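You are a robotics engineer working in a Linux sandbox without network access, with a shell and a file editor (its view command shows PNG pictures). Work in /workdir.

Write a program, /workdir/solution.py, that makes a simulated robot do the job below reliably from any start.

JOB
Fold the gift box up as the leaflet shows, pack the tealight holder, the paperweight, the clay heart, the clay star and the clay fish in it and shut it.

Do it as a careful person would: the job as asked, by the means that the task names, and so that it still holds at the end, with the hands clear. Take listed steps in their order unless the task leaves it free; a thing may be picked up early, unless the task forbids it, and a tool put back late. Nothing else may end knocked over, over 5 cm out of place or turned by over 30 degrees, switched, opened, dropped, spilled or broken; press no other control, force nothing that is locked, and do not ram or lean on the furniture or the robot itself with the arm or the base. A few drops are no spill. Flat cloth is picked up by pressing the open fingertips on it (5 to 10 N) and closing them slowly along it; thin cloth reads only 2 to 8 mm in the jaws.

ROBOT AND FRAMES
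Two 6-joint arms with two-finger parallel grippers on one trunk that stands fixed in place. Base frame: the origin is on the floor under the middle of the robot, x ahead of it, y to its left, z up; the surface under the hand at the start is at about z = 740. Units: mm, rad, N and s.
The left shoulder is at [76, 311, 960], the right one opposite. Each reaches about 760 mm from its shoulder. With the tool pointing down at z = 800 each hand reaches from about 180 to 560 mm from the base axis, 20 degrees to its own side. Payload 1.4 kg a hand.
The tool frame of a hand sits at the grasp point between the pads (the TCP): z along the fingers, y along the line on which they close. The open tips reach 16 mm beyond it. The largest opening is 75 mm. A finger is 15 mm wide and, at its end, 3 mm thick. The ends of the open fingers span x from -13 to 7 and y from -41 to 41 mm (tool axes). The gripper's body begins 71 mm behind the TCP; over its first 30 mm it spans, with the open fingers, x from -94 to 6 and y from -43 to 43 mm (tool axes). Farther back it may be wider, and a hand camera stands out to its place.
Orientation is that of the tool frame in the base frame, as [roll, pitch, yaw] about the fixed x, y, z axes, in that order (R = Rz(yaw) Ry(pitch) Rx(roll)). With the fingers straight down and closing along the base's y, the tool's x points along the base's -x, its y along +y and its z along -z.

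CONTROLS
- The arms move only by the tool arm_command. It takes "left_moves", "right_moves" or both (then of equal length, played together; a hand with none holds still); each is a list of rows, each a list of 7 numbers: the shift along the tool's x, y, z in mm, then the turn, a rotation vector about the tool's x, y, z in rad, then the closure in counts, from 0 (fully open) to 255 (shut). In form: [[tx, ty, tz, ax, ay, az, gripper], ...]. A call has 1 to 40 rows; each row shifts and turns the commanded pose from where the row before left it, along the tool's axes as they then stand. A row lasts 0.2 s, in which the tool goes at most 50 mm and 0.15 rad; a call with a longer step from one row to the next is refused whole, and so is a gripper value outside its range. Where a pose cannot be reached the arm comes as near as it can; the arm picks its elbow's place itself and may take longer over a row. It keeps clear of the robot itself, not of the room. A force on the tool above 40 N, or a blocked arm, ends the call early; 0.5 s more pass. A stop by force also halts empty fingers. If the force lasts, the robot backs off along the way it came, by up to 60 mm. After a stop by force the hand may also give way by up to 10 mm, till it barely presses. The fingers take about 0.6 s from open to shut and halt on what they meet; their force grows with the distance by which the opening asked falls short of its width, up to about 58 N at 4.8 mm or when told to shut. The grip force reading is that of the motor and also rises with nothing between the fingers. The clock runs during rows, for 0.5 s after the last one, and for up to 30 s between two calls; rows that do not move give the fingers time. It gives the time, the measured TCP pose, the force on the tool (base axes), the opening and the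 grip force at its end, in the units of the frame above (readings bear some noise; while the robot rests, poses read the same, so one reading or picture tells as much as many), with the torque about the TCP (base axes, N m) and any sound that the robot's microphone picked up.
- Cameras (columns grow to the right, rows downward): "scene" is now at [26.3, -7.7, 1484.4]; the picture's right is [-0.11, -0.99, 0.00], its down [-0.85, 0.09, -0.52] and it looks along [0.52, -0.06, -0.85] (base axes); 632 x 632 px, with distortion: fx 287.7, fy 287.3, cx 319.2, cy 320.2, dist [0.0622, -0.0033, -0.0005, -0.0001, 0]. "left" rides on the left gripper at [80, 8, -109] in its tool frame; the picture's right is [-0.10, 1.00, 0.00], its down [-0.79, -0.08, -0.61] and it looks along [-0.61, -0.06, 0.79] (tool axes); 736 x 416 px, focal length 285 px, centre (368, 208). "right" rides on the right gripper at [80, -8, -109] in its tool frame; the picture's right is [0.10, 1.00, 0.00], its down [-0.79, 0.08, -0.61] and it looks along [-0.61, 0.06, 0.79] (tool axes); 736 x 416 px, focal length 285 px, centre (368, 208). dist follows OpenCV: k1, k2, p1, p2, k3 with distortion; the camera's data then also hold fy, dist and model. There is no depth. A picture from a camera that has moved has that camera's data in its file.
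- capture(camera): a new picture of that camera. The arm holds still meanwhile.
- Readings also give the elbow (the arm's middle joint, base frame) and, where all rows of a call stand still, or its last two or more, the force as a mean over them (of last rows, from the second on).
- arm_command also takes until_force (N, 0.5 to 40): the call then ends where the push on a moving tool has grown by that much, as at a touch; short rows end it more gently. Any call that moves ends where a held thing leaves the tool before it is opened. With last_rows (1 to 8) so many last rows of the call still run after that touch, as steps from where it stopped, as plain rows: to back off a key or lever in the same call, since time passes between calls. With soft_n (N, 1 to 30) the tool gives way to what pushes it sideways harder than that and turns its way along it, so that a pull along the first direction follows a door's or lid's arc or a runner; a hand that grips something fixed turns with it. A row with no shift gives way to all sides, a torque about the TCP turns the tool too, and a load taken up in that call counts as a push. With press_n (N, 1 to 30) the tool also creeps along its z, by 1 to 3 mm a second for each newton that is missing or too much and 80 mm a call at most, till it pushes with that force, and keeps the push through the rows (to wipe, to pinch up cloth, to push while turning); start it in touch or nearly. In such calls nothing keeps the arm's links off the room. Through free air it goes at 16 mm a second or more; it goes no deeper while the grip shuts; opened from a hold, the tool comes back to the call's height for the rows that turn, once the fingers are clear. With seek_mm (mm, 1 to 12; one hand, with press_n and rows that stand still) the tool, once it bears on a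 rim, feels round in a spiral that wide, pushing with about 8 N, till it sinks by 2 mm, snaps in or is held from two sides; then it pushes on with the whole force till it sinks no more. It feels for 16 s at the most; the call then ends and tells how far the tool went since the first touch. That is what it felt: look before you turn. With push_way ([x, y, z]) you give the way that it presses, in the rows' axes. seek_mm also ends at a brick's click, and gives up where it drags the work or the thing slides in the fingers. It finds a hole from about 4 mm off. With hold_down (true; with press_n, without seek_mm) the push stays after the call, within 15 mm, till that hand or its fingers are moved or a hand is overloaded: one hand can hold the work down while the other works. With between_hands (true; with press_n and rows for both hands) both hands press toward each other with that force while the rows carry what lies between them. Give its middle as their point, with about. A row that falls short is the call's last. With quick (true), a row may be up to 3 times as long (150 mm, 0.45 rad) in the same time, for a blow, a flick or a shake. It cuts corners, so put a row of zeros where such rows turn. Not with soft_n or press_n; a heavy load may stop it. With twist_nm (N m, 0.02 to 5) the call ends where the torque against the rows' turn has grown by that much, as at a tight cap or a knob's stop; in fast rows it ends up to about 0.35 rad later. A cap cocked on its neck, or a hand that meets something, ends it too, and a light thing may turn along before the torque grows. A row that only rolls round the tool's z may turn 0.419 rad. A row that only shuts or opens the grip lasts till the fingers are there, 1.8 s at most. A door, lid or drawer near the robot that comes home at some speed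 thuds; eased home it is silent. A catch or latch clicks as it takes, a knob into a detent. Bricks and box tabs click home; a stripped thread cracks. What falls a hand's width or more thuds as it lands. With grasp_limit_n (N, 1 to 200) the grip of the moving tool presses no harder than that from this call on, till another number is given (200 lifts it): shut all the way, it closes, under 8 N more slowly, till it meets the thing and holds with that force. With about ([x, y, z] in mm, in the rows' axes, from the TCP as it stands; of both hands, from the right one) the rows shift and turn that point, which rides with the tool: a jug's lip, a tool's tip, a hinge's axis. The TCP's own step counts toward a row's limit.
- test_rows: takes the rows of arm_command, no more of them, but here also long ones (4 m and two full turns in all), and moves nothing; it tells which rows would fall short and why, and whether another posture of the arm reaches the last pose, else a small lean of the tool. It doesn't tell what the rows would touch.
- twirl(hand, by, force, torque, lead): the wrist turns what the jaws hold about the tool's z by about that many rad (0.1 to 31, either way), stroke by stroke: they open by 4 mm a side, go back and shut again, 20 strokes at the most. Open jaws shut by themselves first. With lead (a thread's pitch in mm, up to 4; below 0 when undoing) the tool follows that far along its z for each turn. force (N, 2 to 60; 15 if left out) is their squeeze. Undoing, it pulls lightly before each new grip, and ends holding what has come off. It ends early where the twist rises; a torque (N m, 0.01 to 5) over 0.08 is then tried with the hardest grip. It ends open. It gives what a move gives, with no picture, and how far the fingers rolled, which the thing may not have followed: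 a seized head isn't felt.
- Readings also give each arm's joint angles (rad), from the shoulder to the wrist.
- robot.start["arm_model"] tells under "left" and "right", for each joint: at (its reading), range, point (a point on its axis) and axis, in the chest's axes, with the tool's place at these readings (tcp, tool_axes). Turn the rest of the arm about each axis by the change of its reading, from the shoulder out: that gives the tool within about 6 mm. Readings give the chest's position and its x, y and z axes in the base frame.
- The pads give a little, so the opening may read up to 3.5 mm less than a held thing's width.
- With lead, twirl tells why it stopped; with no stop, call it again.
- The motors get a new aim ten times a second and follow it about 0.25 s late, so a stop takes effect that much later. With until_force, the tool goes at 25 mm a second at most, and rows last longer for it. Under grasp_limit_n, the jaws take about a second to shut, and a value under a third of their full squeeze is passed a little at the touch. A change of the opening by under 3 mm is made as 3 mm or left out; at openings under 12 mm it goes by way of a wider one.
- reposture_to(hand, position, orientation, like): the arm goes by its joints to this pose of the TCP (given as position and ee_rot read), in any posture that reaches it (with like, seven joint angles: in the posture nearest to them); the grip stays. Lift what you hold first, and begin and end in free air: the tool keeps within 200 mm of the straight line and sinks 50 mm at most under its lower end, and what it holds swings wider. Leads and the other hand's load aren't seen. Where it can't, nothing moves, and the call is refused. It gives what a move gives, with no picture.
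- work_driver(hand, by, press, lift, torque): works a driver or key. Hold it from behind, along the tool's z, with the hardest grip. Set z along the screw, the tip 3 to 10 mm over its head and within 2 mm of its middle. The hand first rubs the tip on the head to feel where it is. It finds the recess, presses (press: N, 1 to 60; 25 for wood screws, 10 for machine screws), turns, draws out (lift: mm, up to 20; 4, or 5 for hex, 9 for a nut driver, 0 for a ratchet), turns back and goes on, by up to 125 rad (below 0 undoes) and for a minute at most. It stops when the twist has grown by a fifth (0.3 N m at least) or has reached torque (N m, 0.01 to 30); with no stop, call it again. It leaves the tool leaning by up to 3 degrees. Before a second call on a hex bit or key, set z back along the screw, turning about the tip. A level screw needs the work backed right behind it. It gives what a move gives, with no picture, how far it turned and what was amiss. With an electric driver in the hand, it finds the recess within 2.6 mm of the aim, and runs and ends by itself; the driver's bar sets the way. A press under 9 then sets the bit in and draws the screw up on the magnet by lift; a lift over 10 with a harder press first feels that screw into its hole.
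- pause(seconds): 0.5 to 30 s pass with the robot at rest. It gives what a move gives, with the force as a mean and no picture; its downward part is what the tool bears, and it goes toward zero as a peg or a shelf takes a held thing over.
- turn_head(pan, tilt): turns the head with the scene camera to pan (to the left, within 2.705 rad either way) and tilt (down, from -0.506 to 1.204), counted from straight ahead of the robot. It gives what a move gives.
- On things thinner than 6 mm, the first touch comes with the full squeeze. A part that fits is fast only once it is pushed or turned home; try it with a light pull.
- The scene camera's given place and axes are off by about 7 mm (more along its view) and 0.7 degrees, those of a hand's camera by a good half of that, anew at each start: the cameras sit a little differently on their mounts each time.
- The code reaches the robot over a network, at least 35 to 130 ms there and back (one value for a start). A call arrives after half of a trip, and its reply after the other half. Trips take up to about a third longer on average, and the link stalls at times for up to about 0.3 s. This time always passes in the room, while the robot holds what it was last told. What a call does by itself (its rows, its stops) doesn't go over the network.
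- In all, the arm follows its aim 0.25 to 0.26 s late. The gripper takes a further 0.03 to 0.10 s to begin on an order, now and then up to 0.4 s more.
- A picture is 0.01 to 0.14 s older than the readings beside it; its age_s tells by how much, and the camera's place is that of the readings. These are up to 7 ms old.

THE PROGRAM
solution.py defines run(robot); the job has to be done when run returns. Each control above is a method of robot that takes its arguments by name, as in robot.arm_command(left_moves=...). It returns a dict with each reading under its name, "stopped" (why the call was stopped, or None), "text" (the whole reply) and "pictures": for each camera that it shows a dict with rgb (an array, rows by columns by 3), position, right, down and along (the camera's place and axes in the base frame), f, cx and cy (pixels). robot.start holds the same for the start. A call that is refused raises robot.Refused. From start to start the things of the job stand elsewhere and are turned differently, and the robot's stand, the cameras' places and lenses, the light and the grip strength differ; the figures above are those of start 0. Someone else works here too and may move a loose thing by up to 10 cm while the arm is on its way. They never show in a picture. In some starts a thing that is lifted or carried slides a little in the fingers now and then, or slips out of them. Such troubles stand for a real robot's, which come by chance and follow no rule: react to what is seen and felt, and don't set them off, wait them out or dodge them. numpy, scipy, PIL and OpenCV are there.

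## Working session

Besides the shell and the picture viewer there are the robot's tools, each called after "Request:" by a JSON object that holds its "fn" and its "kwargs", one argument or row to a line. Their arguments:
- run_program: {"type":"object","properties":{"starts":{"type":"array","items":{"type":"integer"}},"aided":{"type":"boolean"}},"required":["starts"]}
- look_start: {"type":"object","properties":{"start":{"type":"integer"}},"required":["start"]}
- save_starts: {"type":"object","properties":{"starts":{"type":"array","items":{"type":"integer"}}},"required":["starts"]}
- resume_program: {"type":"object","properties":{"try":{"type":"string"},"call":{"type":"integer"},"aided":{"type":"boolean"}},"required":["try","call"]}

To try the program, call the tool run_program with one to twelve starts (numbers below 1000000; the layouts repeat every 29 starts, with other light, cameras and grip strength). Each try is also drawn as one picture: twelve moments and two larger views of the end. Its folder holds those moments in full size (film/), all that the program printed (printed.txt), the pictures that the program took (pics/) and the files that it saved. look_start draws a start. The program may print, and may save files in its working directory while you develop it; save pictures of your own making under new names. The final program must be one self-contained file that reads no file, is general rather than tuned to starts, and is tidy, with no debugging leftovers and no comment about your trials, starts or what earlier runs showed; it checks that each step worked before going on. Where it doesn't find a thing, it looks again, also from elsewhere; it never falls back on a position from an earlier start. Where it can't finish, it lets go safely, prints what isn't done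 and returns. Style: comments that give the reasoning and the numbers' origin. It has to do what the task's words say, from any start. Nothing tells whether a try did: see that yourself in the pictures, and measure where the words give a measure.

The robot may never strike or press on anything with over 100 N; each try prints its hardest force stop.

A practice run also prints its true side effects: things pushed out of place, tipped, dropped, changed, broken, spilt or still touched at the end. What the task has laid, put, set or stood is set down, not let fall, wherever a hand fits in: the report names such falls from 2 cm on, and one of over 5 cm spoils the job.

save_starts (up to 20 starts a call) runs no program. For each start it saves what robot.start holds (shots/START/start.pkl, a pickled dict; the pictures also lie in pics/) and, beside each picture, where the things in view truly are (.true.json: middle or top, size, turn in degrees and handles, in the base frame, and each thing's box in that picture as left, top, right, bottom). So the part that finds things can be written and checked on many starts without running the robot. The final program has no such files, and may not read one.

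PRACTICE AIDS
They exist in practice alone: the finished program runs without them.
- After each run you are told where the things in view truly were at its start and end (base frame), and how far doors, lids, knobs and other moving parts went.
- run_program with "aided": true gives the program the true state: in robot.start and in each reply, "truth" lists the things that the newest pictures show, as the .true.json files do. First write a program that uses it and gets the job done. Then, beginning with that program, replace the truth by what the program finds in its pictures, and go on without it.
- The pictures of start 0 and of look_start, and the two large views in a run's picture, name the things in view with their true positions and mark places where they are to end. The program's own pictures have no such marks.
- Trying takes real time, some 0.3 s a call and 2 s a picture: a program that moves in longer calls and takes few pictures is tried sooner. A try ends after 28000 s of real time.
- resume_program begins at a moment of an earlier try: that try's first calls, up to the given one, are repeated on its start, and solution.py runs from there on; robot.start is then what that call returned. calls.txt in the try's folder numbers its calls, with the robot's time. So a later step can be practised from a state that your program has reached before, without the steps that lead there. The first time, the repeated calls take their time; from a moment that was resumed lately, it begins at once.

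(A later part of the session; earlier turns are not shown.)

View /workdir/tmp/m.png

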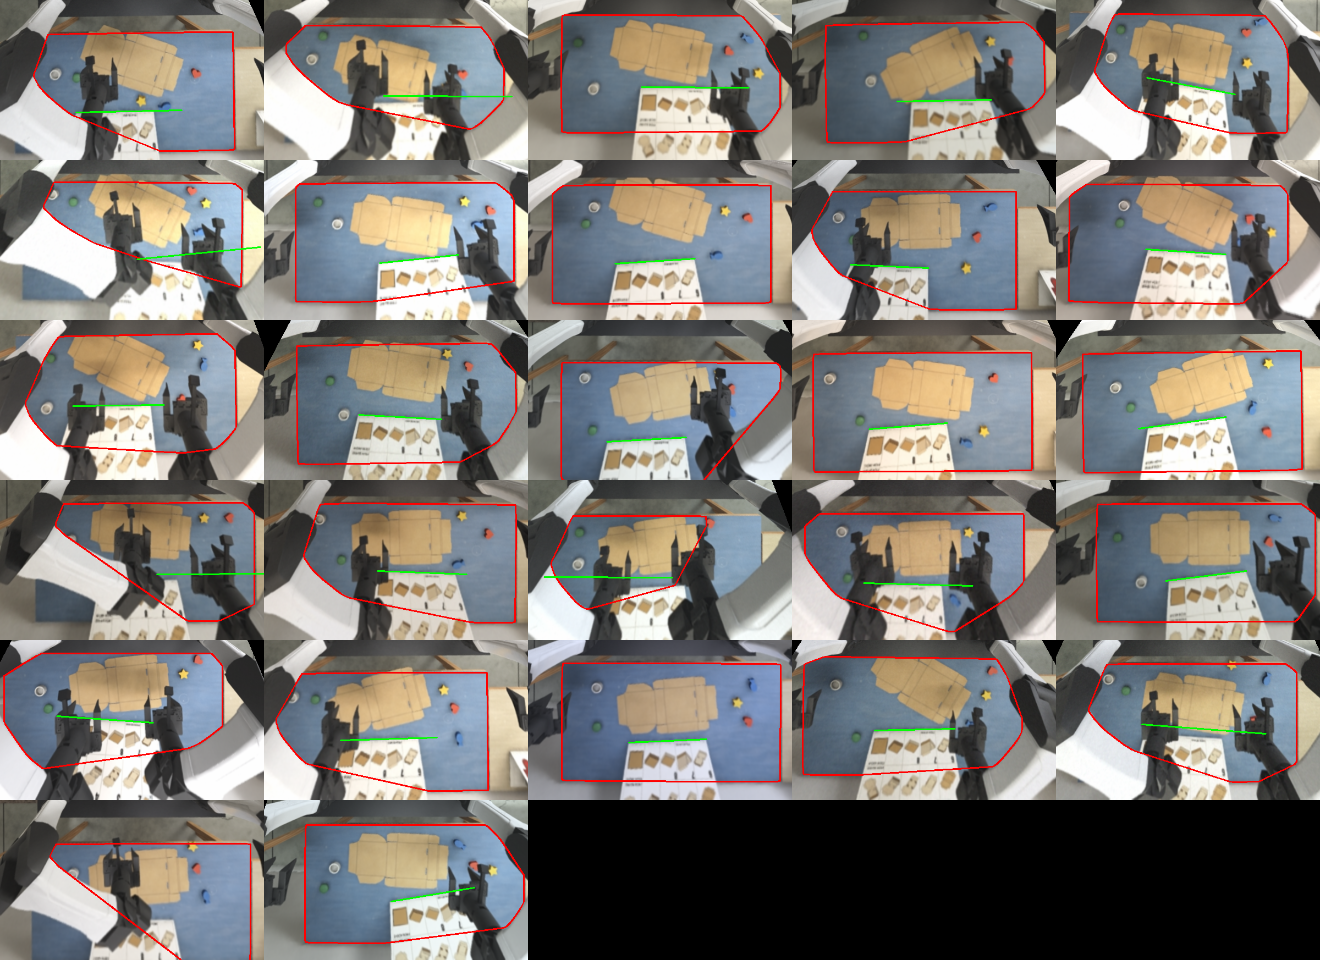

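```bash
cd /workdir && cat tmp/mock1.txt | cut -c1-200 | tail -80; wc -l src/*.py
```

```text
18 (412.0, 99.0, 2.0) 228.5 595 OK t 1004 cpu 51
      SLIDE [379.  10.]
    == 13 fold the near wing up t 636 calls 210 cpu 23 near -19
   337 src/1core.py
   452 src/2see.py
   232 src/3station.py
   235 src/4pack.py
   406 src/5fold.py
   151 src/6lid.py
    13 src/7main.py
    57 src/dev.py
  1883 total
```

```bash
cd /workdir && cat src/1core.py
```

```text
import re
from collections import namedtuple
from functools import partial
from itertools import product

import cv2
import numpy as np
from scipy.ndimage import maximum_filter1d
from scipy.optimize import least_squares
from scipy.spatial.distance import cdist
from scipy.spatial.transform import Rotation

TABLE = 740.0
HANDS = ("left", "right")
UP = np.array([0, 0, 1.0])
inv, norm = np.linalg.inv, np.linalg.norm


class Trouble(Exception):
    """A step cannot be done or did not go as planned."""


# ---------------------------------------------------------------- geometry

def turn(vector):
    return Rotation.from_rotvec(np.asarray(vector, float)).as_matrix()


def turn_of(matrix):
    return Rotation.from_matrix(matrix[:3, :3]).as_rotvec()


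def about(axis, degrees):
    return turn(np.radians(degrees) * np.eye(3)["xyz".index(axis)])


def frame(axes=np.eye(3), origin=(0, 0, 0)):
    pose = np.eye(4)
    pose[:3, :3] = axes
    pose[:3, 3] = origin
    return pose


def small(x):
    return frame(turn(x[3:6]), x[:3])


def carry(pose, points):
    return np.asarray(points, float) @ pose[:3, :3].T + pose[:3, 3]


def unit(vector):
    vector = np.asarray(vector, float)
    return vector / norm(vector, axis=-1, keepdims=True)


def on_table(x, y, yaw):
    return frame(turn([0, 0, yaw]), [x, y, TABLE])


def yaw_of(pose):
    return np.arctan2(pose[1, 0], pose[0, 0])


def between(a, b, share):
    return frame(a[:3, :3] @ turn(share * turn_of(a[:3, :3].T @ b[:3, :3])),
                 a[:3, 3] + share * (b[:3, 3] - a[:3, 3]))


def stance(facing, lean_x=0.0, lean_y=0.0):
    """Tool axes with the fingers down and the tool's x toward the azimuth `facing`;
    the wrist then leans toward +x and +y by the given degrees."""
    return about("y", lean_x) @ about("x", -lean_y) @ about("z", facing) @ np.diag([1.0, -1.0, -1.0])


# -------------------------------------------------------------------- arms

# The fingertip as the hand cameras show it (tool axes): 11 mm wide, 2.7 mm thick.
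TIP_FRONT, TIP_BACK, TIP_Z, TIP_THICK = 6.5, -4.8, 14.8, 2.7
TIP = np.array([1, 0, TIP_Z])
OPEN = 75.0


def hand_balls(opening):
    """Balls (x, y, z, radius; tool axes) that cover a hand, measured in the other hand's pictures."""
    finger = np.array([(1, 1.5, 9, 6), (-3, 3, -4, 10), (-9, 6, -22, 16), (-10, 14, -44, 18), (-38, 14, -47, 17),
                       (-8, 16, -62, 18), (-41, 16, -62, 18), (-74, 16, -62, 18)]) + [0, opening / 2, 0, 0]
    body = [(x, y, -76, 21) for x in (-76, -44, -12) for y in (-25, 25)] \
        + [(-44, 0, z, 34) for z in (-105, -135, -165, -195)] \
        + [(x, 0, -122, 9) for x in (5, 25, 45, 65)] + [(87, 0, -121, 23)]
    return np.vstack([finger, finger * [1, -1, 1, 1], body])


def apart(a, b):
    """The least distance between two sets of balls."""
    return (cdist(a[:, :3], b[:, :3]) - a[:, 3:] - b[:, 3]).min(initial=999)


# One row's aim: the tool's true pose, the opening, and the push (N, and N mm about the TCP).
Aim = namedtuple("Aim", "pose opening push", defaults=(None, np.zeros(6)))


class Arm:
    """One arm: the maker's kinematics, and corrections fitted to the hand camera's pictures."""

    JOINTS = [0, 1, 3, 4, 5, 6]      # the third reading belongs to no joint
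    # Expected size of each correction: joint zeros, base shift and turn, camera
    # shift and turn, sag per N m of gravity, and play.
    SPREAD = np.r_[.02, .015, .015, .06, .04, .05, [12] * 3, [.012] * 3, [3] * 3, [.005] * 3,
                   .0001, .0006, .0006, .0015, .0015, .0001, [.001] * 6]
    STIFFNESS = np.array([80, 80, 80, 10, 10, 10.])      # N m a rad, from pressing on the table
    LEAD = 112                       # mm; an aim much farther ahead counts as a blocked arm
    USUAL = np.r_[[0] * 18, 0, .0004, .0004, .0036, .0022, 0, 0, 0, 0, .002, .002, 0]

    def __init__(self, start, name):
        self.name = name
        self.side = 1 if name == "left" else -1
        model = start["arm_model"][name]
        chest = frame(np.array(start["chest axes"]).T, start["chest position"])
        self.at, self.limits, points, axes = (np.array(model[key], float)[self.JOINTS]
                                              for key in ("at", "range", "point", "axis"))
        self.limits[2, 0] = .2      # a stretched elbow would not know which way to bend
        self.points, self.axes = carry(chest, points), unit(axes) @ chest[:3, :3].T
        self.tool = chest @ frame(turn(turn_of(np.array(model["tool_axes"]).T)), model["tcp"])
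        s = self.side
        self.given_mount = frame(turn(turn_of(np.array([[-.0975 * s, -.787, -.6092],
                                                        [.9952, -.0771 * s, -.0596 * s],
                                                        [0, -.6121, .7907]]))), [80.15, 7.8 * s, -109.3])
        self.fix = self.USUAL.copy()
        self.push = np.zeros(6)
        self.read(start)
        self.command = self.reading
        self.aim = self.pose
        self.aim_joints = self.joints
        self.opening = self.gap

    def read(self, reply):
        self.joints = np.array(reply[self.name + "_joint angles"], float)[self.JOINTS]
        self.reading = frame(Rotation.from_euler("xyz", reply[self.name + "_ee_rot"]).as_matrix(),
                             reply[self.name + "_position"])
        self.gap = reply[self.name + "_finger_gap"]
        self.force = np.array(reply[self.name + "_ft_force"], float)
        self.squeeze = reply[self.name + "_finger_force"]

    def chain(self, joints):
        """The tool's pose by the maker's model, with each joint's place and axis."""
        pose, points, axes = np.eye(4), [], []
        for point, axis, r in zip(self.points, self.axes, turn(self.axes * (joints - self.at)[:, None])):
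            points.append(pose[:3, :3] @ point + pose[:3, 3])
            axes.append(pose[:3, :3] @ axis)
            pose = pose @ frame(r, point - r @ point)
        return pose @ self.tool, np.array(points), np.array(axes)

    def gravity(self, joints, push=np.zeros(6)):
        """The load on each joint (N m): gravity, from rough link masses, less the tool's push."""
        tool, p, axes = self.chain(joints)
        centres = np.array([p[0], (p[1] + p[2]) / 2, (p[2] + p[3]) / 2, p[4], p[5], (p[5] + tool[:3, 3]) / 2])
        weights = np.triu(np.tile(9.81e-3 * np.array([0, 1.4, 1.0, .45, .4, .7]), (6, 1)))
        levers = weights @ centres - weights.sum(1)[:, None] * p
        return levers[:, 0] * axes[:, 1] - levers[:, 1] * axes[:, 0] \
            - (np.cross(axes, tool[:3, 3] - p) @ push[:3] + axes @ push[3:]) / 1000

    def bend(self, joints, fix, torque=None):
        torque = self.gravity(joints) if torque is None else torque
        return fix[:6] + fix[18:24] * torque + fix[24:30] * np.tanh(torque / .1)

    def seat(self, fix):
        return frame(origin=self.points[0]) @ small(fix[6:12]) @ frame(origin=-self.points[0])

    def true_pose(self, joints, fix=None, torque=None):
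        fix = self.fix if fix is None else fix
        return self.seat(fix) @ self.chain(joints + self.bend(joints, fix, torque))[0]

    @property
    def pose(self):
        """Where the tool truly is. The pose reading is finer than the joint readings."""
        return self.true_pose(self.joints, torque=self.gravity(self.joints, self.push)) \
            @ inv(self.chain(self.joints)[0]) @ self.reading

    @property
    def mount(self):
        return self.given_mount @ small(self.fix[12:18])

    def solve(self, goal, seed=None, push=np.zeros(6)):
        """Joint readings at which the tool truly is at goal, and by how many mm they miss it."""
        joints = np.array([0, .8, 1.3, .8, 1.57, 0]) if seed is None else seed.copy()
        goal = inv(self.seat(self.fix)) @ goal
        for step in range(50):
            if step < 3 or step % 4 == 0:
                bend = self.bend(joints, self.fix, self.gravity(joints, push))
            tool, points, axes = self.chain(joints + bend)
            miss = np.r_[goal[:3, 3] - tool[:3, 3], 200 * turn_of(goal[:3, :3] @ tool[:3, :3].T)]
            if norm(miss) < .03:
                break
            slope = np.vstack([np.cross(axes, tool[:3, 3] - points).T, 200 * axes.T])
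            change = np.linalg.solve(slope.T @ slope + (10 + miss @ miss / 2) * np.eye(6), slope.T @ miss)
            joints = np.clip(joints + change, *self.limits.T)
        return joints, norm(miss)

    def wind_up(self, joints, push):
        """How far the joints' aims must lead for the soft arm to give that push."""
        tool, points, axes = self.chain(joints)
        torque = np.cross(axes, tool[:3, 3] - points) @ push[:3] + axes @ push[3:]
        lead = torque / 1000 / self.STIFFNESS
        return lead * min(1, self.LEAD / (norm(lead @ np.cross(axes, tool[:3, 3] - points)) + 1e-9))

    def make_up(self, extra, aim, most, plane):
        """The further push (N), at most `most`, that makes up what the fingertips miss of an aim.
        Both count only in a plane, given as the matrix that projects onto it."""
        tool, points, axes = self.chain(self.joints)
        levers = np.cross(axes, carry(tool, TIP) - points) @ plane
        give = levers.T @ (levers / (1000 * self.STIFFNESS[:, None]))      # mm a newton
        extra = extra + .8 * np.linalg.solve(give + np.eye(3), plane @ self.miss(aim))
        return extra * min(1, most / (norm(extra) + 1e-9))

    def miss(self, aim):
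        return carry(aim.pose, TIP) - carry(self.pose, TIP)

    def balls(self, joints, opening):
        """Balls that cover the hand, the wrist and the forearm."""
        tool, p, _ = self.chain(joints + self.bend(joints, self.fix))
        hand = hand_balls(opening)
        arm = [p[2] + s * (p[3] - p[2]) for s in np.linspace(0, 1, 7)] + [p[4], (p[3] + p[4]) / 2]
        centres = carry(self.seat(self.fix), np.vstack([carry(tool, hand[:, :3]), arm]))
        return np.c_[centres, np.r_[hand[:, 3], [50] * 9]]

    def room(self, joints):
        """By how many mm a posture keeps off the joints' limits, a stretched elbow and the robot's own
        front. That front is at x = 157 up to z = 915, and the robot keeps even an open hand off it."""
        limits = np.minimum(joints - self.limits[:, 0], self.limits[:, 1] - joints) @ np.diag([100, 100, 28, 100, 100, 100])
        hand = hand_balls(OPEN)
        x, _, z = carry(self.chain(joints)[0], hand[:, :3]).T - hand[:, 3]
        return min(*limits, np.maximum(x - 157, z - 915).min())


def pushing(aim, extra):
    """The Aim with a further push at the fingertips."""
    return aim._replace(push=aim.push + np.r_[extra, np.cross(aim.pose[:3, :3] @ TIP, extra)])


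def closure(opening):
    return float(np.clip(255 * (1 - opening / OPEN), 0, 255))


class Rig:
    """Moves the hands through true poses and keeps the readings."""

    def __init__(self, robot):
        self.robot = robot
        self.arms = {name: Arm(robot.start, name) for name in HANDS}
        self.left, self.right = self.arms["left"], self.arms["right"]
        self.reply = robot.start

    def take(self, reply):
        self.reply = reply
        for arm in self.arms.values():
            arm.read(reply)
        odd = [l for l in reply["text"].split("\n") if not l.startswith(("time", "left_", "right_", "chest", "head", "left joints", "right joints", "stops so", "stopped in"))]  # DEV
        if odd or reply["stopped"]: log("  !!", reply["time"], reply["stopped"], odd)  # DEV

    def rows(self, aims):
        """The rows that take each arm to its Aim. The robot allows 50 mm and 0.15 rad a row."""
        goals, rows = {}, []
        for arm, aim in aims.items():
            arm.aim, arm.opening, arm.push = aim
            arm.aim_joints, miss = arm.solve(arm.aim, arm.aim_joints, arm.push)
            if miss > 1: log("  !! miss", arm.name, round(miss, 1), arm.aim_joints.round(2))  # DEV
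            goals[arm] = arm.chain(arm.aim_joints + arm.wind_up(arm.aim_joints, arm.push))[0]
        near = apart(*[a.balls(a.aim_joints, a.opening) for a in self.arms.values()]); self.nearest = min(near, getattr(self, "nearest", 999))  # DEV
        ways = [inv(arm.command) @ goal for arm, goal in goals.items()]
        for left in range(int(max(max(norm(way[:3, 3]) / 49, norm(turn_of(way)) / .148) for way in ways)) + 1, 0, -1):
            rows.append({})
            for arm, goal in goals.items():
                way = inv(arm.command) @ goal
                row = np.r_[way[:3, 3], turn_of(way)] / left
                arm.command = arm.command @ small(row)
                rows[-1][arm.name + "_moves"] = [*row.tolist(), closure(arm.opening)]
        return rows

    def play(self, tracks, carrying=False, **options):
        """Runs lists of Aims together, one list an arm."""
        steps = [{arm: track[min(index, len(track) - 1)] for arm, track in tracks.items()}
                 for index in range(max(map(len, tracks.values())))]
        rows = [(index, row) for index, aims in enumerate(steps) for row in self.rows(aims)]
        for first in range(0, len(rows), 40):
            part = [row for _, row in rows[first:first + 40]]
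            self.take(self.robot.arm_command(**{key: [row[key] for row in part] for key in part[0]}, **options))
            stopped = self.reply["stopped"] or ""
            if not stopped and "out of reach" not in self.reply["text"]:
                continue
            # The robot's own aims have left ours: after a stop, those of both hands are where the hands are.
            wanted = {arm: Aim(arm.aim, arm.opening, arm.push) for arm in self.arms.values()}
            for arm in self.arms.values() if stopped else tracks:
                arm.command, arm.aim, arm.aim_joints, arm.push = arm.reading, arm.pose, arm.joints, np.zeros(6)
            if carrying or "left the tool" not in stopped:
                raise Trouble(stopped or "a pose was out of reach")
            # Card that yields between the jaws counts as a lost load, so the pushes are built up again.
            index = rows[min(first + int(re.search(r"row (\d+)", stopped).group(1)), len(rows)) - 1][0]
            self.play({arm: self.track(arm, aim, 9) for arm, aim in {**wanted, **steps[index]}.items()}, **options)
            return self.play({arm: [aims[arm] for aims in steps[index:]] for arm in tracks}, **options)

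    @staticmethod
    def track(arm, goals, step=25.0):
        """Rows of at most `step` mm, and a third as many newtons, from the arm's aim through Aims."""
        rows, last = [], Aim(arm.aim, arm.opening, arm.push)
        for goal in goals if isinstance(goals, list) else [goals]:
            goal = goal._replace(opening=last.opening) if goal.opening is None else goal
            way = inv(last.pose) @ goal.pose
            count = int(np.ceil(max(.5, norm(way[:3, 3]) / step, norm(goal.push[:3] - last.push[:3]) / (step / 3),
                                    norm(turn_of(way)) / min(.13, step / 100))))
            rows += [Aim(between(last.pose, goal.pose, s), goal.opening, last.push + s * (goal.push - last.push))
                     for s in np.arange(1, count + 1) / count]
            last = goal
        return rows

    def move(self, arm, goals, step=25.0, **options):
        self.play({arm: self.track(arm, goals, step)}, **options)

    def steer(self, arm, aims, most, crease, step=8):
        """Goes through pushing Aims. The card never resists quite as foreseen, so what the fingertips
        miss across the crease is made up by a further push of at most `most` N."""
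        extra, across = np.zeros(3), np.eye(3) - np.outer(crease, crease)
        for aim in aims:
            for _ in range(3):
                self.move(arm, pushing(aim, extra), step)
                note(self, "steer", arm, aim, extra)  # DEV
                spent, extra = norm(extra) > most - .1, arm.make_up(extra, aim, most, across)
                if spent or norm(across @ arm.miss(aim)) < 6:
                    break

    def wait(self, seconds):
        self.take(self.robot.pause(seconds=seconds))

    def picture(self, camera):
        reply = self.robot.capture(camera=camera)
        keep(self, camera, reply)  # DEV
        return reply["pictures"][camera]
```

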